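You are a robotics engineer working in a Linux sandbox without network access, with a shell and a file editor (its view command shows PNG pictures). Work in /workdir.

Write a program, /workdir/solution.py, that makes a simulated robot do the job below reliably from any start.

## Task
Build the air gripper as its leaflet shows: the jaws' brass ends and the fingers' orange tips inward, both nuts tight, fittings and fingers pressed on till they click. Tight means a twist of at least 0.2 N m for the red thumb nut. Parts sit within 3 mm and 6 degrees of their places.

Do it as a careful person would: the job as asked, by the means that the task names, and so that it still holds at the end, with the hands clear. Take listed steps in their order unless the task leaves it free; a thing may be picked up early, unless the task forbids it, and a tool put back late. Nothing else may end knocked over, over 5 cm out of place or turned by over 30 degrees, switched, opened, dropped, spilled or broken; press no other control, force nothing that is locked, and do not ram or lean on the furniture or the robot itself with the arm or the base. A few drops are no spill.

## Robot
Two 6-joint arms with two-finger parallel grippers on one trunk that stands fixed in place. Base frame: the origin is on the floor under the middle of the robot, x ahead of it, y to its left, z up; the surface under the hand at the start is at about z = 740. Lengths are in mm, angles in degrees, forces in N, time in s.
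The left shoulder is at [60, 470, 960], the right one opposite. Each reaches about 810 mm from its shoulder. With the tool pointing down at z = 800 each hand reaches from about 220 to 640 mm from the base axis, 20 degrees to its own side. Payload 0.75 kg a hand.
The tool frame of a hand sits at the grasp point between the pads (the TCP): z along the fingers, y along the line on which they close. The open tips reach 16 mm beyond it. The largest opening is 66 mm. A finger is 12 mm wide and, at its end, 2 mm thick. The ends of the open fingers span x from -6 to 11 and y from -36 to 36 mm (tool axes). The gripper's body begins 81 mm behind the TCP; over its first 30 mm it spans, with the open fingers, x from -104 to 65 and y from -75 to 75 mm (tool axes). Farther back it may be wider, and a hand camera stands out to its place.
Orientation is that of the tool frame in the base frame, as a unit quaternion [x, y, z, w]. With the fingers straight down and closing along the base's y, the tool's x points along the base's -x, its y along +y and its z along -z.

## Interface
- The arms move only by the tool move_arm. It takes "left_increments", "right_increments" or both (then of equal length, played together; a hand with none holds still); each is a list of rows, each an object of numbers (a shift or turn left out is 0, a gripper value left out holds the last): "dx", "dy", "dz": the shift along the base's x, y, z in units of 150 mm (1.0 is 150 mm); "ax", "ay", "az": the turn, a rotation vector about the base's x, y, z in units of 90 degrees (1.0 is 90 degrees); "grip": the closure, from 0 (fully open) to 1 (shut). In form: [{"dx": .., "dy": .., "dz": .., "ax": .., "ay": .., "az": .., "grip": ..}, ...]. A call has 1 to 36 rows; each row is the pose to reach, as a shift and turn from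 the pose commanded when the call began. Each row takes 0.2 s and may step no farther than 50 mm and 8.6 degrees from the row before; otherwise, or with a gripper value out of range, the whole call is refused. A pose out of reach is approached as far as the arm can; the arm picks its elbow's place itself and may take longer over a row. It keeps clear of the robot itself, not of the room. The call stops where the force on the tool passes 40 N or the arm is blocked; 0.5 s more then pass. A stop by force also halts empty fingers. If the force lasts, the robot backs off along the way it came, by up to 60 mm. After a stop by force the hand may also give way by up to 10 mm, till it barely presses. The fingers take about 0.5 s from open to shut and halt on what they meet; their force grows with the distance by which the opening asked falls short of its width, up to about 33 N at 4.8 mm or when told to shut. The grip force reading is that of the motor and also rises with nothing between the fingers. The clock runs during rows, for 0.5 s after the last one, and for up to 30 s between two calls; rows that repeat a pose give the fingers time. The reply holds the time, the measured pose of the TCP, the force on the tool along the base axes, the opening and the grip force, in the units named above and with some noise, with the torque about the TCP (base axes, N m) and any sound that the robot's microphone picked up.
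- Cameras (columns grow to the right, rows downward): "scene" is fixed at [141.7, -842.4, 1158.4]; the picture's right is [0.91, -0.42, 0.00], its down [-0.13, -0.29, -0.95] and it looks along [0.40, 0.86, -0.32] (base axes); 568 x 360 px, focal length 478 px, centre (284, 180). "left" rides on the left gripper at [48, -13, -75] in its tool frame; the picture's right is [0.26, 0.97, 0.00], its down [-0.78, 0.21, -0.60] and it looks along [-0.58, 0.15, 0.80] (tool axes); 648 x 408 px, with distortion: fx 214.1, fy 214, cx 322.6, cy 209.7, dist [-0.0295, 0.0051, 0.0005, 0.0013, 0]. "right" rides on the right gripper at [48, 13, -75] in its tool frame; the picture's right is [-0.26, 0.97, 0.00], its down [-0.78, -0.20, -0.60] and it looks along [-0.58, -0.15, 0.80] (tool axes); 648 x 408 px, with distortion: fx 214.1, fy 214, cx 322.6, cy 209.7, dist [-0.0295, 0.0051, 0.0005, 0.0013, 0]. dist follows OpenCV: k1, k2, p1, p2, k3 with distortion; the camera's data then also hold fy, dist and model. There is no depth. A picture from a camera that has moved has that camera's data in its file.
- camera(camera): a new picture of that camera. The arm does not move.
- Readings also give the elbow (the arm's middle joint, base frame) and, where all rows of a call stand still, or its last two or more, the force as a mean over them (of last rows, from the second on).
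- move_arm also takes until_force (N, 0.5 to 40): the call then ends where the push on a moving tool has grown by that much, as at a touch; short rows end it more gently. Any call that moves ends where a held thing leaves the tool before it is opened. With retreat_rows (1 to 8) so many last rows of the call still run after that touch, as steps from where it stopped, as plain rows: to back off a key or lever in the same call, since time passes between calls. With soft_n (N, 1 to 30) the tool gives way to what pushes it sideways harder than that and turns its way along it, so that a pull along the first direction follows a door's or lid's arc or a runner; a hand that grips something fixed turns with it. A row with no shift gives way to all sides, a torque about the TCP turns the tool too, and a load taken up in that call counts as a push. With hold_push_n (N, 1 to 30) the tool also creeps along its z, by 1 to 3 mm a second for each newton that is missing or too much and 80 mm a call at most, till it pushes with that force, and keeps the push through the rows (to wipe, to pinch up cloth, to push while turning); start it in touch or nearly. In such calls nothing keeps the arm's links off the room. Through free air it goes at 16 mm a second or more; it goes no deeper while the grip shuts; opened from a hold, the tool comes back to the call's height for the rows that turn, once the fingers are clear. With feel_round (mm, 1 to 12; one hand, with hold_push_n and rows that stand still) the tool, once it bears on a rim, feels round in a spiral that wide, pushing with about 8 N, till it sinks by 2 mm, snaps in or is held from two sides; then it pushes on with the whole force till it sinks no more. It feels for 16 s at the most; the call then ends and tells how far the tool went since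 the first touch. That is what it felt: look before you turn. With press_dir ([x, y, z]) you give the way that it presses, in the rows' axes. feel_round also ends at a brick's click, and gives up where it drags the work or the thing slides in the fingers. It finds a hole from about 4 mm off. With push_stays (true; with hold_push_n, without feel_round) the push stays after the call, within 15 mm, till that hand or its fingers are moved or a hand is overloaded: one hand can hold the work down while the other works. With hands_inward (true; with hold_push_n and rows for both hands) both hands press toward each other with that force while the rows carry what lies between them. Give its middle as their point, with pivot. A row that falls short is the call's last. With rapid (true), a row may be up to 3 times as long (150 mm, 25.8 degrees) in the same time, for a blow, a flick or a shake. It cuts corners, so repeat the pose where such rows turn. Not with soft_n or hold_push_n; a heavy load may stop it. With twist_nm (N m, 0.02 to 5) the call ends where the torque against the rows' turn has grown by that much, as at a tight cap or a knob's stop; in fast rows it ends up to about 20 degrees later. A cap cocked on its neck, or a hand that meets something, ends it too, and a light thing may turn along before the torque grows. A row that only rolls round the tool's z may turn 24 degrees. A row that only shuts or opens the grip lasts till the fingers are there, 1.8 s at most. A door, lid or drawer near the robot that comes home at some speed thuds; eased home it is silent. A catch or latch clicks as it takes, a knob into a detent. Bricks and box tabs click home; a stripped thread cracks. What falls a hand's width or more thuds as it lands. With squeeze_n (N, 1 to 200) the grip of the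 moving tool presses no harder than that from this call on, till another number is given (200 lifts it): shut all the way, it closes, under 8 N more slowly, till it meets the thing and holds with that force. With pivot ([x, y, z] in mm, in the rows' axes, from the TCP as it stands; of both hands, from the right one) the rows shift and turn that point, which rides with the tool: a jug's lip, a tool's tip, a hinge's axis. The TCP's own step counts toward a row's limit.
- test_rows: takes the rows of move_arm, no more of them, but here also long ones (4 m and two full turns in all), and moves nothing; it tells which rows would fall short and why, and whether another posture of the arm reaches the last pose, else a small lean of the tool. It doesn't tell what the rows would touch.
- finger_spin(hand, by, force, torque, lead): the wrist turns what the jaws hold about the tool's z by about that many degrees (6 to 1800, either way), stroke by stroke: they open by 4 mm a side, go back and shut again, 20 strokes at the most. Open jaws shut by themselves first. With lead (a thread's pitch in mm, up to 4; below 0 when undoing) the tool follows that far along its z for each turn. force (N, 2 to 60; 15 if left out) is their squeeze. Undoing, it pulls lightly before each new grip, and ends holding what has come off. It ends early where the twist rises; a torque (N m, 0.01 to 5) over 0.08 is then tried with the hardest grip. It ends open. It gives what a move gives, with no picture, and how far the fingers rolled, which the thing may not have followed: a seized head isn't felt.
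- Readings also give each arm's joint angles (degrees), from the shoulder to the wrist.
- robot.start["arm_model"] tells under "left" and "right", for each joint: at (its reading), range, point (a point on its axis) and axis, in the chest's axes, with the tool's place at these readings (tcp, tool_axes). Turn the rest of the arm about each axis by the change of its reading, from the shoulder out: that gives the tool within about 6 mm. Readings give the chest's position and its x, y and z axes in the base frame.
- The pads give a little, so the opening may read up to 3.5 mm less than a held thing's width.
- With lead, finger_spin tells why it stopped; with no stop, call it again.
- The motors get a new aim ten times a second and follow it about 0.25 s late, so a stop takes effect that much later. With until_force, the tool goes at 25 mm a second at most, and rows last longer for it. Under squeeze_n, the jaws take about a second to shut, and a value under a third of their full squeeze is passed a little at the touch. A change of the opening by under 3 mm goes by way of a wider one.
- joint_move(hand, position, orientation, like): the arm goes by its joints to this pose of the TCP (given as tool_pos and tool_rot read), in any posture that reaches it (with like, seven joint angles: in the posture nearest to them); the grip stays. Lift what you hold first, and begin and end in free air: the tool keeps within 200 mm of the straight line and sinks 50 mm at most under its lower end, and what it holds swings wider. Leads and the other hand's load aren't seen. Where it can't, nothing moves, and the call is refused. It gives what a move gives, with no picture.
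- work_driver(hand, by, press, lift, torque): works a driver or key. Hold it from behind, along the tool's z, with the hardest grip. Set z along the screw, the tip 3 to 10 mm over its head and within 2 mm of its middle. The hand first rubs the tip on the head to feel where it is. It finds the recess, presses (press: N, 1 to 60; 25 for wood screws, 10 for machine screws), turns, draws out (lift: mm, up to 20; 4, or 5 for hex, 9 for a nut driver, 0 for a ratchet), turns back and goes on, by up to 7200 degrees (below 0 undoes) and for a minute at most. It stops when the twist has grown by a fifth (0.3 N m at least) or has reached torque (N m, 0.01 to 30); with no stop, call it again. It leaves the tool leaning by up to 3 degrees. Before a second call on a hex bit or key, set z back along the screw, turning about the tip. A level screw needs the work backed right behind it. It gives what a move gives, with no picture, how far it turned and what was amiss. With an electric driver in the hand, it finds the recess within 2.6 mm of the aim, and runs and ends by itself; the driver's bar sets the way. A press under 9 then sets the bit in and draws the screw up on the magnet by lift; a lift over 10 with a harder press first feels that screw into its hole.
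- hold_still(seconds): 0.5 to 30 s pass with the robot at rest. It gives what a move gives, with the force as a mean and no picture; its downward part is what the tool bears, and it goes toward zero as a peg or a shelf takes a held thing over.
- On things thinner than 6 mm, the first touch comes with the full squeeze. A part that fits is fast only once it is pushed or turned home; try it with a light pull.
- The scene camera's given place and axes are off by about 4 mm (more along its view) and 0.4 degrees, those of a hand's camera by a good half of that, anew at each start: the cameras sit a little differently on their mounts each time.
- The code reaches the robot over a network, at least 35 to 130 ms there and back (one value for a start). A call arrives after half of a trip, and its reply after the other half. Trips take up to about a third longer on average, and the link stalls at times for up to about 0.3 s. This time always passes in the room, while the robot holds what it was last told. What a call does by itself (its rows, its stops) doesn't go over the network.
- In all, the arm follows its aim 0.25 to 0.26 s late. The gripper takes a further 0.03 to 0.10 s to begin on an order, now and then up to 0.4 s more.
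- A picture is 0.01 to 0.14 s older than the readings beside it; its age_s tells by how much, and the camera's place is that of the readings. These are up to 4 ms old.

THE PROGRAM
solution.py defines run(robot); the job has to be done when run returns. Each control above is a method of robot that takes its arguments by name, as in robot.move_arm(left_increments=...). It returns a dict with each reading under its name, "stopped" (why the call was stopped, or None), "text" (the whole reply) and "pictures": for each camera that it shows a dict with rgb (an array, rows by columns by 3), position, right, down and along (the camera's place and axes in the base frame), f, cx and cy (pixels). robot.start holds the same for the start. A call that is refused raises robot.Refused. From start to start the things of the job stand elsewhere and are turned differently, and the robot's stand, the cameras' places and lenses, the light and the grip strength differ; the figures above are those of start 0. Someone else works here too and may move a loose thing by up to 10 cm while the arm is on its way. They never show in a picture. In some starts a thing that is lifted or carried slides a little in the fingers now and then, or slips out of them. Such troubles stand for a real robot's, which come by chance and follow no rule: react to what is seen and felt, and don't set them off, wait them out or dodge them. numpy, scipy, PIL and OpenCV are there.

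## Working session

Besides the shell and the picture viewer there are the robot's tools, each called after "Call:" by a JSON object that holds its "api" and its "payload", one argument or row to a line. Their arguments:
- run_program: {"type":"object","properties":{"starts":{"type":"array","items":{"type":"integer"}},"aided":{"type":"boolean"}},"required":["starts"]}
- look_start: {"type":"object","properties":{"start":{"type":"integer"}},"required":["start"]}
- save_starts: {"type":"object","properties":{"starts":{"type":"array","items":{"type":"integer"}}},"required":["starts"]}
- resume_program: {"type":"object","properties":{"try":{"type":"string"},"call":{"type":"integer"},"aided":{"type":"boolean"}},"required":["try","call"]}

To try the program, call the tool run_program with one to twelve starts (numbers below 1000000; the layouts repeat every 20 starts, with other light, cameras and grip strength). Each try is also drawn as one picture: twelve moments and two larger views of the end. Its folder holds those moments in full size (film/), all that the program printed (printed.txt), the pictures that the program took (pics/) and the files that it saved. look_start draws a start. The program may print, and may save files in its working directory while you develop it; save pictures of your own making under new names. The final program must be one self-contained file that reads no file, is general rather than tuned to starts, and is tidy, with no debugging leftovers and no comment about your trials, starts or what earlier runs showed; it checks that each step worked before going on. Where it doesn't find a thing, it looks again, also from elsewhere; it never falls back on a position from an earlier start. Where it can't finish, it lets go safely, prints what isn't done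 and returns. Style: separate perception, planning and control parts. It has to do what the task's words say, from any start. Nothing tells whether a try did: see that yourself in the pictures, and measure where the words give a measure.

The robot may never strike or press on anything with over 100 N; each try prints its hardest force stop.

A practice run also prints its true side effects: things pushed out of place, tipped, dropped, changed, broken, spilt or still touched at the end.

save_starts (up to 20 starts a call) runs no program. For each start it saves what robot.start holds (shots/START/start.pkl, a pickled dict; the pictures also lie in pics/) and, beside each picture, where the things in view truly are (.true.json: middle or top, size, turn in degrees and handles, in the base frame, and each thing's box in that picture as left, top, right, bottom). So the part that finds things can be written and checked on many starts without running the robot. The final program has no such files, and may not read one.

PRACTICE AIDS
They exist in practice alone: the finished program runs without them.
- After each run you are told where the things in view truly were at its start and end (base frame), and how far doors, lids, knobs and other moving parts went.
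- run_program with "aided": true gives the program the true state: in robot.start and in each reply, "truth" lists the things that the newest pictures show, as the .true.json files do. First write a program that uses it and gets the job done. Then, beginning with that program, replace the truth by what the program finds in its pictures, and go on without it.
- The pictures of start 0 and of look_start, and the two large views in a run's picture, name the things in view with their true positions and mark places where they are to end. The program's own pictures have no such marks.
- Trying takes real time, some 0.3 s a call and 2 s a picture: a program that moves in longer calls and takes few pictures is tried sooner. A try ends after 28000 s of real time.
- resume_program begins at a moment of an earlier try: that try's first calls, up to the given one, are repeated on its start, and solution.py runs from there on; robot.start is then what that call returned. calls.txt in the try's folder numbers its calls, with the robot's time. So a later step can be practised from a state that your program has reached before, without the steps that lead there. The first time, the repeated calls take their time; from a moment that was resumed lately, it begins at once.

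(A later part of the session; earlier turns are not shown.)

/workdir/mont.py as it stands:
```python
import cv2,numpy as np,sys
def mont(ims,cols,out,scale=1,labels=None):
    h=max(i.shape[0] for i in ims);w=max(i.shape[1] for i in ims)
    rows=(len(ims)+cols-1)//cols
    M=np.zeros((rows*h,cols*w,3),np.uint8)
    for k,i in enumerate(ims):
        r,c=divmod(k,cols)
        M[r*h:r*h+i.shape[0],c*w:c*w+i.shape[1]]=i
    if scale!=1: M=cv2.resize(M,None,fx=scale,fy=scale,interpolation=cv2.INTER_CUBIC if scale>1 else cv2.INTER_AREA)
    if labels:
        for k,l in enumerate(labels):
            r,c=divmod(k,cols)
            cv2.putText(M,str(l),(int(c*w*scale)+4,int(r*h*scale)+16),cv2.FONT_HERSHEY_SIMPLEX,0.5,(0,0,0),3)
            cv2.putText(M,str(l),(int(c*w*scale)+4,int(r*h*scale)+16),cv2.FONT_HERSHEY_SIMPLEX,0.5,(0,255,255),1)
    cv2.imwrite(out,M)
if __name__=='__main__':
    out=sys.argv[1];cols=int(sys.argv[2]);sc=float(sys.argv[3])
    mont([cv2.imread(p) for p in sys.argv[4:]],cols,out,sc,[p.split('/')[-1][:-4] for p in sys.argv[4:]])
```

```bash
cd /workdir && cat src/f_world.py
```

```text
# ======================================================================================
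# Perception: the things on the table
# ======================================================================================

GOOD_SUPPORT = 0.3
MAP_CELL = 2.0
MAP_X, MAP_Y = np.arange(230, 830, MAP_CELL), np.arange(-480, 330, MAP_CELL)


class Thing:
    """One thing. Its place is in the frame of the hand that holds it or the board it stands in, else of the base."""

    def __init__(self, kind, estimator):
        self.kind = kind
        self.place = estimator.add(np.eye(4), np.zeros(6))
        self.holder = None
        self.nest = None
        self.known = False
        self.seat = None
        self.staged = False
        self.misses = 0
        self.support = 0.0

    def linked(self):
        if self.holder:
            return self.holder.tool() @ self.place.linked()
        return self.nest.linked() @ self.place.linked() if self.nest else self.place.linked()

    @property
    def pose(self):
        return self.linked().pose if self.holder or self.nest else self.place.value

    def slack(self, scale=1.0):
        """How it may have shifted unnoticed."""
        if self.holder:
            return spread_matrix(scale * np.array([1.0, 0.3, 1.5, 1.5, 3.0, 0.0 if self.kind.round else 1.5]))
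        swivel = 0.0 if self.kind.round else 40 / self.kind.radius
        return spread_matrix(scale * np.array([1.2, 1.2, 0.1, 0.02, 0.02, swivel]))


class View:
    """A picture of a hand's camera, without what the hand's own fingers hide."""

    def __init__(self, shot, hand):
        self.hand, self.picture = hand, Picture(shot)
        hand.move_to(told_pose(shot) @ inverse(hand.told_mount))
        self.seen = set()

    def mask_fingers(self):
        to_camera = inverse(self.hand.mount.value)
        hulls = [apply(to_camera, points) for hull in (FINGER_BLADE, FINGER_KNUCKLE)
                 for points in both_fingers(hull, self.hand.width)]
        self.picture.cover(hulls, 2)

    def from_above(self, image, z):
        """The image as it lies on the level z."""
        grid = np.stack(np.broadcast_arrays(MAP_X[:, None], MAP_Y[None, :], z), -1)
        points = apply(inverse(self.hand.camera().pose), grid)
        pixels = self.picture.project(points)
        usable = self.picture.is_free(pixels) & (points[..., 2] > 0.45 * np.linalg.norm(points, axis=-1))
        return sample(image, pixels) * usable


def patches(top_view, size, count):
    """The places, with their yaws, where a map holds patches of that size."""
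    width, length = size
    reach = int(0.5 * np.hypot(width, length) / MAP_CELL) + 6
    x, y = np.meshgrid(*[np.arange(-reach, reach + 1) * MAP_CELL] * 2, indexing="ij")
    yaws = np.arange(-90, 90, 360 / reach) if max(size) > 40 else np.zeros(1)
    responses = []
    for yaw in np.radians(yaws):
        outside = np.maximum(np.abs(x * np.cos(yaw) + y * np.sin(yaw)) - width / 2,
                             np.abs(y * np.cos(yaw) - x * np.sin(yaw)) - length / 2)
        inside, ring = outside <= 0, (outside > 3) & (outside < 11)
        kernel = (inside / inside.sum() - 0.8 * ring / ring.sum()).astype(np.float32)
        responses.append(cv2.filter2D(top_view.astype(np.float32), -1, kernel, borderType=cv2.BORDER_CONSTANT))
    best, turned = np.max(responses, 0), np.argmax(responses, 0)
    peaks = np.argwhere((best == ndimage.maximum_filter(best, max(7, int(min(size) / MAP_CELL)))) & (best > 0.12))
    peaks = sorted(peaks, key=lambda peak: -best[tuple(peak)])[:count]
    return [(MAP_X[i], MAP_Y[j], yaws[turned[i, j]]) for i, j in peaks]


class World:
    """What is known of the hands and the things, kept up to date from pictures."""

    def __init__(self, start):
        self.filter = Filter()
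        self.hands = {side: Hand(start, side, self.filter) for side in ("left", "right")}
        self.things = [Thing(kind, self.filter) for name, kind in KINDS.items() for _ in range(1 + (name in PAIRS))]

    def all(self, name):
        return [thing for thing in self.things if thing.kind.name == name]

    def one(self, name):
        return self.all(name)[0]

    def known(self, *but):
        return [thing for thing in self.things if thing.known and thing not in but]

    def held_by(self, hand):
        return next((thing for thing in self.things if thing.holder is hand), None)

    def take_in(self, shot, side, *but):
        """Updates everything that a picture shows, and returns the view."""
        view = View(shot, self.hands[side])
        self.calibrate(view)
        view.mask_fingers()
        for thing in self.known(*but):
            if not thing.holder:
                self.observe(view, thing)
        return view

    def calibrate(self, view):
        """Finds how the camera sits on its mount from the edges of the open fingers."""
        hand = view.hand
        if hand.calibrations >= 6 or hand.width < 25 or self.held_by(hand):
            return
        seen, shape = Linked(np.eye(4)).seen_from(hand.mount.linked()), finger_outline(hand.width)
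        covariance = self.filter.spread(seen) + spread_matrix((0.5, 0.5, 0.5, 0.05, 0.05, 0.05))
        start = search(view.picture, shape, seen.pose, covariance, most=4000)[1]
        match = Match(view.picture, shape, seen.pose, covariance, start, noise=0.5)
        if match.support > 0.45:
            self.absorb(seen, match)
            hand.calibrations += 1

    def absorb(self, seen, match):
        step = gap(match.pose, seen.pose)
        self.filter.update(seen, match.information, match.pull + match.information @ step,
                           match.floor + np.diag(np.square(0.05 * step)))

    def screens(self, camera, kind, place, *but):
        """The other things that may stand between the camera and a thing of that kind, in the camera's frame."""
        back = inverse(camera)
        middle = apply(back @ place, kind.middle)
        found = []
        for other in self.known(*but):
            at = back @ other.pose
            centre = apply(at, other.kind.middle)
            share = np.clip(centre @ middle / (middle @ middle), 0, 1)
            if np.linalg.norm(centre - share * middle) < other.kind.radius + kind.radius:
                found.append((other.kind.shape, at))
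        return found

    def match(self, view, thing, slack):
        """Fits a thing near where it is believed to be; returns its linked pose in the camera too."""
        camera = view.hand.camera()
        seen = thing.linked().seen_from(camera)
        axes = thing.holder.tool().pose[:3, :3] if thing.holder else np.eye(3)
        into_camera = both_turned(camera.pose[:3, :3].T @ axes)
        covariance = self.filter.spread(seen) + into_camera @ slack @ into_camera.T
        screens = self.screens(camera.pose, thing.kind, thing.pose, thing)
        start = search(view.picture, thing.kind.shape, seen.pose, covariance, screens)[1]
        return seen, Match(view.picture, thing.kind.shape, seen.pose, covariance, start, screens)

    def rise(self, view, thing):
        """How far a thing that is guided sideways stands above its place, or None if it isn't seen."""
        seen, match = self.match(view, thing, spread_matrix((0.3, 0.3, 4.0, 1.0, 1.0, 0.0)))
        note("rise", thing.kind.name, round(match.support, 2), gap(view.hand.camera().pose @ match.pose, thing.pose))  # dev
        return (view.hand.camera().pose @ match.pose)[2, 3] - thing.pose[2, 3] if match.support > GOOD_SUPPORT else None

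    def observe(self, view, thing, scales=(1.0,)):
        """Looks for a thing where it should be and learns from it. Tells whether it was there.

        A search at a wider scale counts only if it fits clearly better.
        """
        options = [(scale, *self.match(view, thing, thing.slack(scale))) for scale in scales]
        scale, seen, match = max(options, key=lambda option: option[2].support - 0.02 * option[0])
        if match.support < GOOD_SUPPORT:
            thing.misses += match.share > 0.6 and match.expected > 25
            return False
        step = gap(match.pose, seen.pose)
        if step @ np.linalg.solve(self.filter.spread(seen) + match.covariance + match.floor, step) > 12:
            if thing.kind.fixed:
                self.filter.loosen(view.hand.drift, spread_matrix(Hand.DRIFT))
            else:
                self.filter.loosen(thing.place, thing.slack(scale))
        self.absorb(seen, match)
        thing.misses, thing.support = 0, match.support
        view.seen.add(thing)
        return True

    def take_up(self, thing, hand, spin, point, grasp):
        """The pads have closed on a point of the thing: they centre it and square it to themselves."""
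        ideal = inverse(grasp) @ pose(point)
        pinch = (thing.linked() @ Linked(upright(0, 0, 0, spin) @ pose(point))).seen_from(hand.tool())
        kept = np.array([1.0, 0, 1, 0, 1, 0])
        pinch = Linked(nudged(ideal, kept * gap(pinch.pose, ideal)), kept[:, None] * pinch.slope)
        held = pinch @ Linked(pose(-point))
        carry = carry_over(held.pose[:3, 3] - pinch.pose[:3, 3])
        self.filter.assign(thing.place, held, carry @ spread_matrix((0.4, 0.4, 0.5, 1.5, 1.5, 1.0)) @ carry.T)
        if thing.nest:
            self.filter.loosen(thing.nest.place, thing.nest.slack())
        thing.holder, thing.nest, thing.misses = hand, None, 0

    def put_down(self, thing, place, shift, tilt=0.05):
        """The thing has been let go and should rest at the pose, give or take a level shift."""
        swivel = 0.0 if thing.kind.round else 30 * shift / thing.kind.radius
        thing.holder, thing.misses = None, 0
        self.filter.assign(thing.place, Linked(place), spread_matrix((shift, shift, 0.2, tilt, tilt, swivel)))

    def lose(self, thing):
        """The thing isn't where it was believed to be; that place is kept only as a hint."""
        self.filter.assign(thing.place, Linked(thing.pose), np.zeros((6, 6)))
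        thing.holder, thing.nest, thing.known, thing.staged = None, None, False, False

    def unexplained(self, view):
        """A mask of the picture without the known things, except for the board that others stand on."""
        mask = np.ones(view.picture.free.shape, np.float32)
        back = inverse(view.hand.camera().pose)
        for thing in self.known(self.one("board")):
            for _, corners in thing.kind.shape.solids:
                points = apply(back @ thing.pose, corners)
                if points[:, 2].min() > 5:
                    hull = cv2.convexHull(np.round(view.picture.project(points)).astype(np.int32))
                    cv2.fillConvexPoly(mask, hull, 0)
                    cv2.polylines(mask, [hull], True, 0, 3)
        return mask

    def guesses(self, view, kind):
        """Groups of poses, one group for each patch of the picture that might belong to such a thing."""
        mask = self.unexplained(view)
        for stuff, spot, size in kind.keys:
            top_view = view.from_above(view.picture.stuff(stuff) * mask, TABLE_Z + kind.level + spot[2])
            for x, y, yaw in patches(top_view, size, 3 if max(size) > 40 else 5):
                if max(size) > 40:
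                    yaws = [yaw, yaw + 180][:3 - len(kind.turns)]
                else:
                    yaws = [0] if kind.round else range(0, 360, 20)
                yield [upright(x, y, TABLE_Z + kind.level + spot[2], yaw) @ pose(np.negative(spot)) for yaw in yaws]

    def trial(self, view, kind, places):
        """The best match among some rough poses, as (support, pose in the base frame)."""
        camera = view.hand.camera()
        shift, swivel = 2.5 + 0.04 * kind.radius, 0.0 if kind.round else 4.0 if kind.radius > 40 else 6.0
        rough = spread_matrix((shift, shift, 0.5, 0.1, 0.1, swivel), camera.pose[:3, :3].T)
        screens = self.screens(camera.pose, kind, places[0])
        starts = []
        for place in places:
            seen = Linked(place).seen_from(camera)
            covariance = self.filter.spread(seen)
            keep_depth = np.outer(*[np.r_[unit(seen.pose[:3, 3]), 0, 0, 0]] * 2)
            keep_depth[3:, 3:] = np.eye(3)
            covariance = rough + keep_depth @ covariance @ keep_depth
            starts.append((*search(view.picture, kind.shape, seen.pose, covariance, screens, 700), covariance))
        starts.sort(key=lambda start: -start[0])
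        matches = [Match(view.picture, kind.shape, start, covariance, start, screens) for _, start, covariance in starts[:3]]
        best = max(matches, key=lambda match: match.support)
        return best.support * (best.share > 0.45), best

    def find(self, view, name):
        """Looks all over the picture for the things of a kind whose places aren't known."""
        missing = [thing for thing in self.all(name) if not thing.known]
        if not missing:
            return
        kind = KINDS[name]
        trials = [(*self.trial(view, kind, places), places) for places in self.guesses(view, kind)]
        camera = view.hand.camera().pose
        for support, match, places in sorted(trials, key=lambda trial: -trial[0]):
            if not missing or support < GOOD_SUPPORT + 0.05:
                break
            place = camera @ match.pose
            if any(np.linalg.norm(place[:2, 3] - other.pose[:2, 3]) < 12 for other in self.known()):
                continue
            self.admit(view, missing.pop(0), match, places[0][2, 3])

    def admit(self, view, thing, match, level):
        """Enters a thing that was just found, standing on the given level."""
        camera = view.hand.camera().pose
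        place = camera @ match.pose
        eye, ray = camera[:3, 3], place[:3, 3] - camera[:3, 3]
        place = upright(*(eye + ray * (level - eye[2]) / ray[2]), yaw_of(place))
        swivel = 0.0 if thing.kind.round else 15.0
        self.filter.assign(thing.place, Linked(place), spread_matrix((30, 30, 0.2, 0.05, 0.05, swivel)))
        self.absorb(thing.linked().seen_from(view.hand.camera()), match)
        thing.known, thing.misses = True, 0
        thing.known = self.observe(view, thing)

    def find_leaflet(self, view):
        """Looks for the leaflet behind the body."""
        leaflet, body = self.one("leaflet"), self.one("body")
        if leaflet.known or not body.known:
            return
        camera = view.hand.camera().pose
        covariance = spread_matrix((18, 18, 0.5, 0.1, 0.1, 2), camera[:3, :3].T)
        matches = []
        for x, y in itertools.product((120, 180, 240), (-60, 0, 60, 120)):
            place = body.pose @ pose((x, y, 0))
            screens = self.screens(camera, leaflet.kind, place)
            start = search(view.picture, leaflet.kind.shape, inverse(camera) @ place, covariance, screens, 600)[1]
            matches.append(Match(view.picture, leaflet.kind.shape, start, covariance, start, screens))
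        best = max(matches, key=lambda match: match.support * match.expected)
        if best.support > 0.5:
            self.admit(view, leaflet, best, TABLE_Z)

    def fill_nests(self, view):
        """Enters the small parts at their nests in the board, which is turned so that their colours agree."""
        board = self.one("board")
        nests = [(KINDS[name], nest) for name, places in NESTS.items() for nest in places]

        def agreement(place):
            back = inverse(view.hand.camera().pose) @ place
            pixels = view.picture.project(apply(back, [np.add(nest, kind.keys[0][1]) for kind, nest in nests]))
            return sum(sample(cv2.blur(view.picture.stuff(kind.keys[0][0]), (7, 7)), pixel[None])[0]
                       for (kind, _), pixel in zip(nests, pixels))

        half_turn = upright(0, 0, 0, 180)
        if agreement(board.pose @ half_turn) > agreement(board.pose):
            self.filter.assign(board.place, board.linked() @ Linked(half_turn), np.zeros((6, 6)))
        for name, places in NESTS.items():
            for thing, nest in zip(self.all(name), places):
                self.filter.assign(thing.place, Linked(pose(nest)), spread_matrix((0.5, 0.5, 0.3, 0.3, 0.3, 0)))
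                thing.nest, thing.known = board, True
        for name in NESTS:
            for thing in self.all(name):
                self.observe(view, thing)
```

```bash
cd /workdir && cat src/a_geometry.py src/c_models.py
```

```text
"""Builds the air gripper of the leaflet with two arms, guided by the hand cameras.

The file has four parts: geometry, perception, planning and control.
Lengths are in mm, angles in degrees unless they are called radians, poses are 4 x 4 matrices.
"""
import functools
import itertools

import cv2
import numpy as np
from scipy import ndimage
from scipy.spatial import ConvexHull, cKDTree
from scipy.spatial.transform import Rotation

# ======================================================================================
# Geometry
# ======================================================================================

UP = np.array([0.0, 0.0, 1.0])
TABLE_Z = 740.0


def unit(v):
    v = np.asarray(v, float)
    return v / np.maximum(np.linalg.norm(v, axis=-1, keepdims=True), 1e-12)


def turn(vector):
    """Rotation matrix of a rotation vector in degrees."""
    return cv2.Rodrigues(np.radians(np.asarray(vector, float)))[0]


def turn_vector(matrix):
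    return Rotation.from_matrix(matrix[:3, :3]).as_rotvec(degrees=True)


def pose(position=(0, 0, 0), rotation=None):
    result = np.eye(4)
    result[:3, 3] = position
    if rotation is not None:
        result[:3, :3] = rotation
    return result


def upright(x, y, z, yaw=0.0):
    return pose((x, y, z), turn((0, 0, yaw)))


def inverse(frame):
    return pose(-frame[:3, :3].T @ frame[:3, 3], frame[:3, :3].T)


def apply(frame, points):
    return np.asarray(points, float) @ frame[:3, :3].T + frame[:3, 3]


def nudged(frame, step):
    """The pose shifted by step[:3] and turned about its own origin by step[3:], in outer axes."""
    return pose(frame[:3, 3] + step[:3], turn(step[3:]) @ frame[:3, :3])


def gap(goal, frame):
    """The step that nudges frame onto goal."""
    return np.r_[goal[:3, 3] - frame[:3, 3], turn_vector(goal[:3, :3] @ frame[:3, :3].T)]


def raised(frame, height):
    return pose(frame[:3, 3] + height * UP, frame[:3, :3])


def heading(vector):
    return float(np.degrees(np.arctan2(vector[1], vector[0])))


def yaw_of(frame):
    return heading(frame[:3, 0])


def tilt_of(frame):
    return float(np.degrees(np.arccos(np.clip(frame[2, 2], -1, 1))))


def wrap(angle, period=360.0):
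    return (angle + period / 2) % period - period / 2


def cross_matrix(v):
    """Matrices that form the cross product with each of the vectors."""
    x, y, z = np.moveaxis(np.asarray(v, float), -1, 0)
    o = np.zeros_like(x)
    return np.stack([np.stack(row, -1) for row in ((o, -z, y), (z, o, -x), (-y, x, o))], -2)


def carry_over(lever):
    """How a step about one origin shows as a step about another, at the lever from it."""
    matrix = np.eye(6)
    matrix[:3, 3:] = -np.radians(cross_matrix(lever))
    return matrix


def both_turned(rotation):
    return np.kron(np.eye(2), rotation)


def about(point, vector):
    """The motion that turns things about a point."""
    rotation = turn(vector)
    return pose(point - rotation @ point, rotation)


def angle_about(axis, start, end):
    return float(np.degrees(np.arctan2(np.cross(start, end) @ axis, start @ end - (start @ axis) * (end @ axis))))


class Linkage:
    """The six joints of an arm in its elbow-up posture, worked out from the pose of the tool."""

    def __init__(self, start, side):
        model = start["arm_model"][side]
        chest = pose(start["chest position"], np.transpose(start["chest axes"]))
        _, self.shoulder, _, elbow, _, wrist, _ = apply(chest, model["point"])
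        self.upper_arm = np.linalg.norm(elbow - self.shoulder)
        self.forearm = np.linalg.norm(wrist - elbow)
        self.hand = np.linalg.norm(apply(chest, model["tcp"]) - wrist)

    def wrist(self, tool):
        return tool[:3, 3] - self.hand * tool[:3, 2]

    def slack(self, tool):
        """How much farther the arm could stretch."""
        return self.upper_arm + self.forearm - np.linalg.norm(self.wrist(tool) - self.shoulder)

    def joints(self, tool):
        """A point on each joint's axis and the axes, from the shoulder out."""
        wrist = self.wrist(tool)
        line = unit(wrist - self.shoulder)
        span = self.upper_arm + self.forearm - max(self.slack(tool), 1.0)
        hinge = unit(np.cross(UP, line))
        along = (span ** 2 + self.upper_arm ** 2 - self.forearm ** 2) / (2 * span)
        elbow = self.shoulder + along * line + np.sqrt(max(self.upper_arm ** 2 - along ** 2, 0)) * np.cross(line, hinge)
        forearm = unit(wrist - elbow)
        points = np.array([self.shoulder, self.shoulder, elbow, wrist, wrist, wrist])
        return points, np.array([UP, hinge, hinge, forearm, unit(np.cross(forearm, tool[:3, 2])), tool[:3, 2]])

    def wrist_angles(self, tool):
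        """Forearm roll, wrist pitch and wrist roll."""
        _, (_, _, hinge, forearm, pitch, roll) = self.joints(tool)
        return angle_about(forearm, hinge, pitch), angle_about(pitch, forearm, roll), angle_about(roll, pitch, tool[:3, 1])

    def slopes(self, tool):
        """The tool's step for one degree of each joint, as columns."""
        points, axes = self.joints(tool)
        return np.c_[np.radians(np.cross(axes, tool[:3, 3] - points)), axes].T

    def bent(self, tool, angles):
        """The tool's pose after each joint has turned on by its angle."""
        for point, axis, angle in reversed(list(zip(*self.joints(tool), angles))):
            tool = about(point, axis * angle) @ tool
        return tool


# ======================================================================================
# Perception: the robot's fingers and the things of the job
# ======================================================================================

OPEN_WIDTH = 66.0
TIP_Z = 16.0
PAD_X = 2.7
FINGER_BLADE = np.array([(7.9, 0, 16), (-1.8, 0, 16), (7.9, 2, 16), (-1.8, 2, 16), (-20.6, 5.2, -35.8),
                         (-20.6, 25, -35.8), (19.4, 27, -40.8), (20.5, 5, -43.5), (-20, 6, -64)])
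FINGER_KNUCKLE = np.array([(x, y, z) for x, z in ((20, -41), (26, -46), (28.5, -53), (29, -67), (-20, -64))
                           for y in (5, 29)])


def both_fingers(points, width):
    """Points of one finger, given from its pad outward, on both fingers in the tool's frame."""
    return [(np.asarray(points, float) + (0, width / 2, 0)) * (1, side, 1) for side in (1, -1)]


def finger_outline(width):
    """The edges of the fingertips that stand out against the table."""
    shape = Shape()
    corners = [(7.2, 0, 16), (-1.8, 0, 16), (-20.6, 5.2, -35.8), (7.9, 2, 16), (19.4, 27, -40.8), (5, 6, -15)]
    for side, (front, back, heel, crest, knee, inside) in zip((1, -1), both_fingers(corners, width)):
        inward = np.array([0.0, -side, 0.0])
        for start, end, first, last, normal in ((front, back, 0.1, 0.9, inward), (back, heel, 0.04, 1.0, inward),
                                                (crest, knee, 0.03, 0.6, unit((1, 0, 0.2)))):
            shape.add_edge(start + first * (end - start), start + last * (end - start),
                           (normal, inside, "black"), (-normal, inside, "black"))
    return shape


def turned_piece(shape, radius, z0, z1, side, top=None, top_radius=None, at=(0, 0), **options):
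    """Adds a round solid, conical if it has another radius at its top."""
    lower, upper = circle(radius, *at), circle(top_radius or radius, *at)
    return shape.solid(at_height(lower, z0), at_height(upper, z1), side, top, **options)


# Places on the body. Its frame lies on the table under the bore, with y along the row of studs.
PORTS = [(-43.0, side * 25.0, 42.0) for side in (-1, 1)]
SENSOR_HOLES = [(0.0, side * 82.0, 46.0) for side in (-1, 1)]
STUD_Y, STUD_TOP = 54.0, 88.0
BLOCK_TOP = 58.0
GUIDE_HEIGHT, COVER_HEIGHT = 16.0, 5.0
BOARD_TOP, REST_TOP = 16.0, 12.0


def body_shape():
    shape = Shape().prism(rectangle(-59.7, 59.7, -84.7, 84.7), 0, 10, "steel", "bright", edges=("upper",))
    shape.prism(rectangle(-23.85, 23.85, -65.85, 65.85), 22, BLOCK_TOP, "black", "dim")
    shape.prism(rectangle(-55.7, -23.85, -43.85, 43.85), 22, 42, "black", "dim")
    shape.mark(circle(14.9), BLOCK_TOP, "bright", "dim")
    for side, port, hole in zip((-1, 1), PORTS, SENSOR_HOLES):
        shape.prism(rectangle(-10.85, 10.85, *sorted((side * 65.85, side * 91.8))), 22, 46, "black", "dim")
        for x, y, z in (port, hole):
            shape.mark(circle(5.85, x, y), z, "bright", "dim")
        stud = (0, side * STUD_Y)
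        turned_piece(shape, 3.9, BLOCK_TOP, STUD_TOP - 2, "steel", at=stud, edges=("side",))
        turned_piece(shape, 3.9, STUD_TOP - 2, STUD_TOP, "steel", "bright", 3.0, at=stud, edges=("upper",))
    return shape


def slotted_plate(height, slot, side, top, slot_inside):
    """The guide or the cover: the frame around the slot hides things, the slot doesn't."""
    shape = Shape().prism(rectangle(-24, 24, -66, 66), 0, height, side, top)
    shape.solids.clear()
    x, y = slot
    for bar in ((-24, -x, -66, 66), (x, 24, -66, 66), (-x, x, y, 66), (-x, x, -66, -y)):
        shape.prism(rectangle(*bar), 0, height, side, edges=())
    shape.mark(rectangle(-x, x, -y, y), height, slot_inside, top)
    for end in (-1, 1):
        shape.mark(circle(4.5, 0, end * STUD_Y), height, "any", top)
    return shape


def board_shape():
    return Shape().prism(rectangle(-89.9, 89.9, -79.9, 79.9), 0, BOARD_TOP, "steel", "grey", edges=("upper",))


def leaflet_shape():
    """The lower part of the leaning card. Its frame lies under the front edge, with x toward its back."""
    lower, upper = rectangle(0, 3, -210, 210), rectangle(140, 143, -210, 210)
    shape = Shape().solid(at_height(lower, 0), at_height(upper, 200), "bright", edges=())
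    left, right, rise = np.array([0, 210.0, 0]), np.array([0, -210.0, 0]), np.array([70.0, 0, 100])
    face = (unit((-1, 0, 0.7)), rise, "bright")
    shape.add_edge(left, right, face, (UP, -rise * (1, 0, 0), "mat"))
    for corner in (left, right):
        shape.add_edge(corner, corner + rise, face, (-face[0], rise, "bright"))
    return shape


def jaw_shape():
    """Its frame lies under the post, with y toward the brass end."""
    shape = Shape().prism(rectangle(-8, 8, -10.05, 9.9), 0, 11, "steel", "bright")
    shape.prism(rectangle(-7.85, 7.85, 9.9, 16), 0, 11, "gold")
    return shape.prism(rectangle(-5.9, 5.9, -5.9, 5.9), 11, 30.6, "steel", "bright", edges=("side", "upper"))


def finger_shape():
    """Its frame lies under the socket, with y toward the orange tip."""
    shape = Shape().prism(rectangle(-9.3, 9.3, -9.35, 9.35), 0, 51.6, "black")
    return shape.prism(rectangle(-9.5, 9.5, 9.35, 20.7), 36, 51.8, "orange")


def nut_shape():
    shape = turned_piece(Shape(), 7.3, 0, 16.2, "red")
    return turned_piece(shape, 12.6, 16.2, 26.8, "red").mark(circle(4.4), 26.8, "any", "red")


def piston_shape():
    shape = turned_piece(Shape(), 12.7, 0, 7.8, "black", edges=())
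    turned_piece(shape, 12.95, 7.8, 10.7, "bright", rounded=True)
    turned_piece(shape, 5.85, 10.7, 29.5, "gold", edges=("side", "lower"))
    return turned_piece(shape, 5.85, 29.5, 34.7, "gold", top_radius=3.45, edges=("side", "upper"))


def sensor_shape():
    shape = turned_piece(Shape(), 4.0, 0, 24.5, "steel", edges=("side", "lower"))
    return turned_piece(shape, 6.5, 24.5, 43.4, "gold")


def fitting_shape():
    shape = turned_piece(Shape(), 4.0, 0, 11, "steel", edges=("side", "lower"))
    turned_piece(shape, 6.8, 11, 28.5, "steel", edges=("side",))
    return turned_piece(shape, 7.05, 28.5, 31.8, "blue").mark(circle(3.0), 31.8, "any", "blue")


class Kind:
    """A sort of thing.

    keys are patches by which it is noticed: stuff, place on the thing and size. turns are the turns
    about its own z that leave it as it was; a round thing has all of them.
    """

    def __init__(self, name, shape, keys, turns=(0,), fixed=False, level=0.0):
        self.name, self.shape, self.keys, self.fixed, self.level = name, shape, keys, fixed, level
        self.round = turns is None
        self.turns = tuple(range(-180, 180, 15)) if self.round else turns
        self.corners = shape.corners()
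        low, high = self.corners.min(0), self.corners.max(0)
        self.middle, self.radius, self.height = (low + high) / 2, np.linalg.norm(high - low) / 2, high[2]


KINDS = {kind.name: kind for kind in (
    Kind("body", body_shape(), [("black", (0, 0, BLOCK_TOP), (48, 132))], fixed=True),
    Kind("board", board_shape(), [("grey", (0, 0, BOARD_TOP), (180, 160))]),
    Kind("leaflet", leaflet_shape(), []),
    Kind("guide", slotted_plate(GUIDE_HEIGHT, (8.47, 34.45), "steel", "grey", "steel"),
         [("grey", (0, 0, GUIDE_HEIGHT), (48, 132))], turns=(0, 180)),
    Kind("cover", slotted_plate(COVER_HEIGHT, (6.6, 32.0), "blue", "blue", "any"),
         [("blue", (0, 0, COVER_HEIGHT), (48, 132))], turns=(0, 180), level=REST_TOP),
    Kind("finger", finger_shape(), [("orange", (0, 15, 46), (14, 14))]),
    Kind("nut", nut_shape(), [("red", (0, 0, 22), (24, 24))], turns=None),
    Kind("sensor", sensor_shape(), [("gold", (0, 0, 36), (14, 14))], turns=None),
    Kind("fitting", fitting_shape(), [("blue", (0, 0, 31), (12, 12))], turns=None),
    Kind("piston", piston_shape(), [("gold", (0, 0, 24), (14, 14))], turns=None),
    Kind("jaw", jaw_shape(), [("gold", (0, 13, 7), (10, 10)), ("grey", (0, 0, 28), (12, 12))]),
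)}
PAIRS = ("fitting", "sensor", "jaw", "nut", "finger")
NESTS = {"fitting": [(-60, 0, 5), (0, 0, 5)], "nut": [(-60, -55, 16), (0, -55, 16)],
         "sensor": [(-60, 55, 4), (0, 55, 4)], "piston": [(60, 0, 16)]}
```

```bash
cd /workdir && cat nt.sh lg.py; ls runs | tail -8; ./nt.sh 015_start101 | grep -v 'look\|lined' | tail -50
```

```text
#!/bin/bash
# nt.sh run : condensed notes
sed 's/; the commanded pose is now the measured one//; s/(the readings are from after the stop)//; s/the force on the tool passed its limit at//; s/stopped in row/row/' runs/$1/notes.txt | grep -v "lined up\|at take\|back \[\|WORLD\| look "
exec(open('/workdir/dev.py').read())
run=sys.argv[1];a,b=int(sys.argv[2]),int(sys.argv[3]);name=sys.argv[4] if len(sys.argv)>4 else None
for l in load_log(run)[1:]:
    if a<=l[3]<=b:
        n,kw,r,c=l;side='left' if 'left_increments' in kw else 'right';rows=kw.get(side+'_increments',[{}]);e=rows[-1]
        tr=[(t['centre'],t['tilt']) for t in _truth(r) if name and name in t['name']]
        print(c,side[0],len(rows),np.array([e.get(k,0)*150 for k in('dx','dy','dz')]),'g%.2f'%e.get('grip',-1),'pos',r[side+'_tool_pos'],'F',r[side+'_ft_force'],'w',r[side+'_grip_width'],r.get('heard',''),r['stopped'] or '',tr)
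013_start4
013_start5
014_start0
014_start4
014_start5
015_start101
015_start109
015_start119
[156 299s]    sight piston(held) 0.57  est-true [-3.6 -6.3  0.2] z 811 tilt 1/1
[156 299s] in hand [ 0.8 -0.1 -0.   0.2 -0.3 -0. ]
[158 301s]    sight piston(held) 0.55  est-true [-3.6 -5.9  0.1] z 804 tilt 1/0
[158 301s] in hand [ 0.6 -0.2 -0.   0.3 -0.6 -0.1]
[160 305s] sunk to 8.0 [-0.4 -0.5 -1.3 -0.2  0.   0.1] [1.3 2.1 3.1]
[161 306s] sunk to 2.5 [-0.4 -0.  -2.  -0.4  0.1  0.1] [1.9 2.5 3.2]
[162 307s] sunk to -3.0 [-0.2  0.2 -3.2 -0.4  0.2  0.2] [2.2 1.7 4.2]
[165 310s] rise piston 0.57 [-0.1  0.1  1.   0.1 -0.2  0. ]
[165 310s] SEATED piston 0.972598655759839
[165 310s] PLAN guide right lean 0 yaw 123 seat 12
[167 317s]    sight guide 0.60  est-true [-7.1 -4.8  0. ] z 740 tilt 0/0
[170 323s] closed 47.7 33.0 [ 0.   1.1  0.1 -0.4 -0.1 -0. ]
[172 324s]    sight guide(held) 0.48  est-true [-7.5 -5.2  0.9] z 759 tilt 0/1
[172 324s] in hand [ 0.5 -0.   0.1  0.4 -0.4 -0.1]
[174 332s]    sight guide(held) 0.51  est-true [-3.9 -6.3 -0.6] z 827 tilt 4/4
[174 332s] in hand [ 0.5 -0.   0.1  0.3 -0.4 -0.1]
[176 335s]    sight guide(held) 0.52  est-true [-3.1 -6.3 -0.5] z 837 tilt 2/1
[176 335s] in hand [ 0.5 -0.   0.1  0.4 -0.6 -0.1]
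[180 341s] sunk to 25.0 [ 0.2  1.2  1.9 -0.2  0.2 -0.1] [8.1 6.6 1. ]
[181 342s] sunk to 19.4 [ 0.2  1.  -1.2 -0.2  0.3 -0.1] [-4.4 -2.9  0.8]
[182 343s] sunk to 13.8 [ 0.3  1.1 -1.  -0.2  0.3 -0.1] [-9.6 -6.9  0.5]
[183 344s] sunk to 8.2 [ 0.3  0.9 -2.5 -0.1  0.3 -0.1] [0.9 0.6 1.2]
[184 345s] sunk to 2.6 [ 0.2  0.9 -1.2  0.   0.1 -0.1] [1.  2.1 2.2]
[185 346s] sunk to -3.0 [ 0.3  1.  -2.5 -0.1  0.3 -0.1] [3.  2.  4.5]
[188 348s] rise guide 0.45 [-0.3 -0.6 -0.4  0.1  0.6  0.1]
[188 348s] SEATED guide -0.4128431771208625
[188 348s] PLAN jaw right lean 8 yaw 114 seat 21
[190 358s]    sight jaw 0.39  est-true [-6.6 -7.7  0.4] z 740 tilt 0/0
[193 362s] closed 10.9 32.9 [ 0.2  0.6 -1.5 -0.1  0.1  0.1]
[195 364s]    sight jaw(held) 0.45  est-true [-6.3 -8.1  0. ] z 758 tilt 1/1
[195 364s] in hand [ 0.1  0.1  1.3 -0.1 -0.6 -0.1]
[197 372s]    sight jaw(held) 0.32  est-true [-3.  -5.8 -1. ] z 822 tilt 4/4
[197 372s] in hand [ 0.   0.1  1.3 -0.3 -0.7  0.2]
[199 375s]    sight jaw(held) 0.38  est-true [-2.9 -5.6 -1.1] z 828 tilt 1/0
[199 375s] in hand [-0.   0.2  1.2 -0.4 -0.8  0.4]
[201 379s] sunk to 7.0 [ 0.7  1.2  2.3  0.2 -0.3 -0.3] [-6.3 -5.8  1.1]
[202 380s] sunk to 2.0 [ 0.6 -0.   1.6  0.  -0.1 -0.3] [3.  1.9 2.8]
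[203 381s] sunk to -3.0 [ 0.2 -0.5 -2.3 -0.1  0.  -0.1] [ 8.1  5.2 10.4]
[206 384s] rise jaw 0.37 [-0.3  0.4 -0.1 -0.2  0.4 -0. ]
[206 384s] SEATED jaw -0.09980730017582573
[206 384s] PLAN jaw right lean 45 yaw -88 [ 400. -240.] 105
[208 389s]    sight jaw 0.43  est-true [-4.2 -7.6  0.3] z 740 tilt 0/0
[209 391s]    !! move_arm row 4 (right hand):  40 N 
[209 391s] SETBACK row 4 (right hand):  40 N 
[211 394s] PLAN jaw right lean 45 yaw -88 [ 400. -240.] 106
[213 396s]    sight jaw 0.48  est-true [-4.1 -7.6  0.3] z 740 tilt 0/0
[214 399s]    !! move_arm row 5 (right hand):  40 N 
[214 399s] SETBACK row 5 (right hand):  40 N 
[216 401s] NOT FINISHED Unfinished('no jaw was found within reach')
[217 407s] END real 862 cpu 88
```

```bash
cd /workdir && cat src/e_filter.py; cat t4.py; ls
```

```text
# ======================================================================================
# Perception: one Kalman filter for the errors of the arms and the poses of the things
# ======================================================================================

STATE_SIZE = 150


class Linked:
    """A pose that depends on the filter's state, with the slope of its step against that state."""

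    def __init__(self, frame, slope=None):
        self.pose = frame
        self.slope = np.zeros((6, STATE_SIZE)) if slope is None else slope

    def __matmul__(self, other):
        frame = self.pose @ other.pose
        carried = carry_over(frame[:3, 3] - self.pose[:3, 3]) @ self.slope
        return Linked(frame, carried + both_turned(self.pose[:3, :3]) @ other.slope)

    def seen_from(self, viewer):
        carried = carry_over(self.pose[:3, 3] - viewer.pose[:3, 3]) @ viewer.slope
        return Linked(inverse(viewer.pose) @ self.pose, both_turned(viewer.pose[:3, :3].T) @ (self.slope - carried))


def spread_matrix(sigmas, rotation=np.eye(3)):
    """The covariance of a step whose parts have these sigmas along the axes of the rotation."""
    root = both_turned(rotation) * np.asarray(sigmas, float)
    return root @ root.T


class Unknown:
    """A piece of the filter's state: a pose or a row of numbers."""

    def __init__(self, value, span):
        self.value, self.span = value, span

    def shift(self, step):
        self.value = nudged(self.value, step) if self.value.ndim == 2 else self.value + step

    def linked(self):
        return Linked(self.value, np.eye(STATE_SIZE)[self.span])


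class Filter:
    def __init__(self):
        self.covariance = np.zeros((STATE_SIZE, STATE_SIZE))
        self.unknowns = []

    def add(self, value, sigmas):
        first = self.unknowns[-1].span.stop if self.unknowns else 0
        self.unknowns.append(Unknown(value, slice(first, first + len(sigmas))))
        self.loosen(self.unknowns[-1], np.diag(np.square(sigmas)))
        return self.unknowns[-1]

    def loosen(self, unknown, covariance):
        self.covariance[unknown.span, unknown.span] += covariance

    def assign(self, unknown, linked, covariance):
        """Makes a pose of the state equal to a linked pose, give or take the covariance."""
        unknown.value = linked.pose
        rows = linked.slope @ self.covariance
        own = rows @ linked.slope.T
        self.covariance[unknown.span] = rows
        self.covariance[:, unknown.span] = rows.T
        self.covariance[unknown.span, unknown.span] = own + covariance

    def fade(self, unknown, kept, sigmas):
        """Keeps a share of some numbers and lets the rest of them be new."""
        unknown.value = kept * unknown.value
        self.covariance[unknown.span] *= kept
        self.covariance[:, unknown.span] *= kept
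        self.loosen(unknown, (1 - kept ** 2) * np.diag(np.square(sigmas)))

    def spread(self, linked):
        return linked.slope @ self.covariance @ linked.slope.T

    def update(self, linked, information, pull, floor):
        """Takes in a measurement of the linked pose's step, given in information form plus a noise floor."""
        shared = self.covariance @ linked.slope.T
        gain = shared @ np.linalg.inv(np.eye(6) + information @ (linked.slope @ shared + floor))
        change = gain @ pull
        self.covariance -= gain @ information @ shared.T
        self.covariance = (self.covariance + self.covariance.T) / 2
        for unknown in self.unknowns:
            unknown.shift(change[unknown.span])


class Hand:
    """Where a hand and its camera truly are for a pose that the motors read."""

    DRIFT = (0.7, 0.7, 0.7, 0.25, 0.25, 0.25)

    def __init__(self, start, side, estimator):
        self.side, self.filter = side, estimator
        self.linkage = Linkage(start, side)
        self.read = read_pose(start, side)
        self.width = start[f"{side}_grip_width"]
        self.told_mount = inverse(self.read) @ told_pose(start["pictures"][side])
        self.mount = estimator.add(self.told_mount, (2.5, 2.5, 3.0, 0.25, 0.25, 0.25))
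        self.joints = estimator.add(np.zeros(6), (1.0, 1.0, 1.5, 2.0, 2.5, 2.5))
        self.base = estimator.add(np.zeros(3), (2.0, 2.0, 3.0))
        self.drift = estimator.add(np.zeros(6), self.DRIFT)
        self.calibrations = 0

    def move_to(self, read):
        """The error that the joints' offsets don't explain changes with the way travelled."""
        step = gap(read, self.read)
        way = np.linalg.norm(step[:3]) / 300 + np.linalg.norm(step[3:]) / 70
        self.filter.fade(self.drift, np.exp(-way), self.DRIFT)
        self.read = read

    def true_for(self, read):
        return nudged(self.linkage.bent(read, self.joints.value), self.drift.value + np.r_[self.base.value, 0, 0, 0])

    def read_for(self, true):
        read = true
        for _ in range(4):
            read = nudged(read, gap(true, self.true_for(read)))
        return read

    def tool(self):
        linked = Linked(self.true_for(self.read))
        linked.slope[:, self.joints.span] = self.linkage.slopes(self.read)
        linked.slope[:3, self.base.span] = np.eye(3)
        linked.slope[:, self.drift.span] = np.eye(6)
        return linked

    def camera(self):
        return self.tool() @ self.mount.linked()


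def read_pose(reply, side):
    return pose(reply[f"{side}_tool_pos"], Rotation.from_quat(reply[f"{side}_tool_rot"]).as_matrix())
from dev import *
def world_of(s):
    st=pickle.load(open(f'shots/{s}/start.pkl','rb'));W=World(st);tr=truth_of(s)
    for n,T in tr+[('body',upright(525,-120,740)),('leaflet',upright(718,-105,740))]:
        t=[t for t in W.all(n) if not t.known][0];t.place.value=T;t.known=True
    return W
def lean_of(p): return f"{p.side[0]}{p.lean}/{p.cost:.0f}"
if __name__=='__main__':
  for s in map(int,sys.argv[1:]):
    W=world_of(s);P=Planner(W);out=[];t0=time.time()
    for seat in seats_in_order(W.one('body')):
        c=[t for t in W.all(seat.name) if t.known and not t.seat]
        if not c: out.append(seat.name+' unknown');seat.part=W.one('body');continue
        t=c[0];txt=seat.name[:3]+':'
        for k in range(3):
            p=P.next_move(t,seat);t.staged=True
            if not p: txt+='FAIL';t.place.value=seat.pose;break
            txt+=lean_of(p)+('' if p.seat else '>');t.place.value=p.end
            if p.seat: break
        t.seat=seat;seat.part=t;out.append(txt)
    print(s,' '.join(out),round(time.time()-t0))
build.sh
cams3.pkl
dev.py
devtail.py
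dims1.py
ex.py
ex1.py
ex2.py
ex_base.py
fd.py
fd1.py
fd2.py
lg.py
mont.py
nt.sh
old
pics
runs
shots
solution.py
src
st3.py
start0
t1.py
t10.py
t11.py
t12.py
t2.py
t3.py
t4.py
t5.py
t6.py
t7.py
t8.py
t9.py
v
vw.py
```

```bash
cd /workdir && python3 lg.py 015_start101 207 217 "jaw"; grep WORLD runs/015_start101/notes.txt; ls runs/015_start101 runs/015_start101/film; cat dev.py vw.py
```

```text
207 r 16 [100.8 -51.  -76.7] g0.58 pos [623.1, -136.4, 802.0] F [-19.3, -7.2, 4.6] w 28.1   [([524.0, -120.0, 806.0], 0), ([624.0, -133.0, 755.0], 0), ([524.0, -100.0, 817.0], 0)]
209 r 4 [  2.9  -0.8 -10.7] g0.58 pos [632.0, -134.4, 822.7] F [-0.7, -0.2, 1.8] w 28.1  stopped in row 4 (right hand): the force on the tool passed its limit at 40 N (the readings are from after the stop); the commanded pose is now the measured one [([524.0, -120.0, 806.0], 0), ([624.0, -133.0, 755.0], 0), ([524.0, -100.0, 817.0], 0)]
210 r 1 [0. 0. 0.] g0.58 pos [632.0, -134.4, 822.8] F [-0.3, -0.3, 0.6] w 28.1   [([524.0, -120.0, 806.0], 0), ([624.0, -133.0, 755.0], 0), ([524.0, -100.0, 817.0], 0)]
211 r 5 [ 2.1  0.7 41.4] g0.58 pos [632.4, -133.7, 845.4] F [18.4, 5.4, -5.2] w 28.1   [([524.0, -120.0, 806.0], 0), ([624.0, -133.0, 755.0], 0), ([524.0, -100.0, 817.0], 0)]
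212 r 6 [ -8.7  -4.  -65.6] g0.58 pos [625.4, -136.5, 808.6] F [-23.8, -7.4, 6.0] w 28.1   [([524.0, -120.0, 806.0], 0), ([624.0, -133.0, 755.0], 0), ([524.0, -100.0, 817.0], 0)]
214 r 6 [  0.8  -0.7 -17.3] g0.58 pos [630.4, -135.3, 820.1] F [6.3, 1.8, 0.4] w 28.1  stopped in row 5 (right hand): the force on the tool passed its limit at 40 N (the readings are from after the stop); the commanded pose is now the measured one [([524.0, -120.0, 806.0], 0), ([624.0, -133.0, 755.0], 0), ([524.0, -100.0, 817.0], 0)]
215 r 1 [0. 0. 0.] g0.58 pos [630.3, -135.3, 820.1] F [5.7, 0.8, 0.4] w 28.1   [([524.0, -120.0, 806.0], 0), ([624.0, -133.0, 755.0], 0), ([524.0, -100.0, 817.0], 0)]
216 r 5 [ 2.1  0.7 41.3] g0.58 pos [629.9, -135.4, 844.9] F [20.5, 6.8, -3.5] w 28.1   [([524.0, -120.0, 806.0], 0), ([624.0, -133.0, 755.0], 0), ([524.0, -100.0, 817.0], 0)]
217 r 22 [-305.2 -186.3  108.5] g0.58 pos [329.1, -319.9, 983.7] F [1.4, 0.4, 4.6] w 28.1   [([524.0, -120.0, 806.0], 0), ([624.0, -133.0, 755.0], 0), ([524.0, -100.0, 817.0], 0)]
[14 43s] WORLD body [ 520 -126  740] -1 0.60; board [426 109 740] -3 0.44; leaflet [710 -82 740] -1 0.61; guide [ 387 -319  740] 33 0.47; cover [ 527 -379  752] 5 0.62; finger [ 734 -339  740] -178 0.57; finger [ 671 -238  740] 0 0.49; nut [363  57 756] -3 0.64; nut [423  54 756] -3 0.61; sensor [368 167 744] -3 0.60; sensor [428 164 744] -3 0.60; fitting [366 112 745] -3 0.59; fitting [426 110 745] -3 0.53; piston [486 107 756] -3 0.44; jaw [ 597 -311  740] 23 0.46; jaw [ 619 -138  740] -177 0.47
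runs/015_start101:
calls.txt
film
film.png
log.pkl
notes.txt
pics
printed.txt
solution.py
views.pkl

runs/015_start101/film:
00_0s.png
01_30s.png
02_58s.png
03_82s.png
04_101s.png
05_131s.png
06_161s.png
07_201s.png
08_236s.png
09_280s.png
10_358s.png
11_407s.png
import pickle,glob,sys,os,json,time,itertools
import numpy as np,cv2
from mont import mont
np.set_printoptions(precision=2,suppress=True,linewidth=170)
for _f in sorted(glob.glob('/workdir/src/*.py')):
    exec(compile(open(_f).read(),_f,'exec'),globals())
def draw(pic,items,scale=2,box=None,masked=True,focus=None):
    """items: (shape, pose in camera frame)"""
    im=np.clip(255*(np.clip(pic.rgb,0,None)/255.)**0.8,0,255).astype(np.uint8)[:,:,::-1].copy()
    if masked: im[pic.free==0]=(im[pic.free==0]*0.7+np.array([40,0,0])).astype(np.uint8)
    E=[Edges(pic,s,T,[o for j,o in enumerate(items) if j!=i],most=3000) for i,(s,T) in enumerate(items)]
    if box is None: box=(0,0,*pic.size)
    if isinstance(box,(int,float)):
        c=pic.project(focus) if focus is not None else pic.size/2
        c=np.clip(c,box,pic.size-box).astype(int); box=(c[0]-box,c[1]-box,c[0]+box,c[1]+box)
    x0,y0,x1,y1=[int(b) for b in box]
    im=cv2.resize(im[y0:y1,x0:x1],None,fx=scale,fy=scale,interpolation=cv2.INTER_CUBIC)
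    for e in E:
        if not len(e): continue
        off,sc=pic.edge_peaks(e,1.5); m=(sc*np.exp(-.5*(off/.6)**2)).max(0)
        for p,q in zip(e.pixel,m):
            cv2.circle(im,(int((p[0]-x0+.5)*scale*16-8),int((p[1]-y0+.5)*scale*16-8)),12,(0,255,0) if q>.3 else (255,0,255),-1,cv2.LINE_AA,4)
    return im
def show(world,view,scale=1,box=None,focus=None):
    back=inverse(view.hand.camera().pose)
    f=apply(back@focus.pose,focus.kind.middle) if focus is not None else None
    return draw(view.picture,[(t.kind.shape,back@t.pose) for t in world.known()],scale,box,focus=f)
NAMES={'gripper piston':'piston','jaw guide':'guide','blue cover plate':'cover','sliding jaw':'jaw','yellow sensor':'sensor','gripper finger':'finger','air fitting':'fitting','red thumb nut':'nut','kit board':'board'}
def truth_poses(things):
    out=[]
    for t in things:
        n=NAMES.get(t['name'])
        if n:
            T=upright(*t['centre'][:2],t['foot_top_z'][0],t['yaw']+90)
            out.append((n,T@pose((0,-{'jaw':3,'finger':5.7}.get(n,0),0))))
    return out
def truth_of(s):
    th={}
    for f in glob.glob(f'/workdir/shots/{s%20}/pics/*.true.json'):
        for t in json.load(open(f))['things']: th[(t['name'],tuple(t['centre']))]=t
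    return truth_poses(th.values())
def versus(thing,truth):
    c=[T for n,T in truth if n==thing.kind.name]
    if not c: return np.r_[thing.pose[:3,3],yaw_of(thing.pose)]
    T=min(c,key=lambda T:np.linalg.norm(T[:3,3]-thing.pose[:3,3]))
    return np.r_[thing.pose[:3,3]-T[:3,3],0 if thing.kind.round else wrap(yaw_of(thing.pose)-yaw_of(T),360/len(thing.kind.turns))]
def load_log(d):
    out=[];f=open(f'/workdir/runs/{d}/log.pkl','rb')
    try:
        while True: out.append(pickle.load(f))
    except (EOFError,pickle.UnpicklingError): return out
exec(open('/workdir/devtail.py').read())
np.set_printoptions(precision=1,suppress=True,linewidth=170)
def load_views(d):
    out=[];f=open(f'/workdir/runs/{d}/views.pkl','rb')
    try:
        while True: out.append(pickle.load(f))
    except (EOFError,pickle.UnpicklingError): return out
def start_of(d): return pickle.load(open(f'/workdir/runs/{d}/log.pkl','rb'))[2]
def restored(d,v):
    W=World(start_of(d));_load_world(W,v['world']);view=View(v['shot'],W.hands[v['side']]);view.mask_fingers();return W,view
"""vw.py run scale half-box calls... : overlay of the believed world on the pictures"""
from dev import *
run,scale,box=sys.argv[1],float(sys.argv[2]),int(sys.argv[3]);calls=list(map(int,sys.argv[4:]));ims=[];lab=[]
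for v in load_views(run):
    if v['call'] in calls or -v['call'] in calls:
        W,view=restored(run,v);back=inverse(view.hand.camera().pose)
        items=[(t.kind.shape,back@t.pose) for t in W.known()] if v['call'] in calls else []
        ims.append(draw(view.picture,items,scale,box or None,masked=False,focus=apply(inverse(view.hand.mount.value),(0,0,35))));lab.append(v['call'])
mont(ims,max(1,min(len(ims),int(1500//ims[0].shape[1]))),'v/a.png',labels=lab)
```

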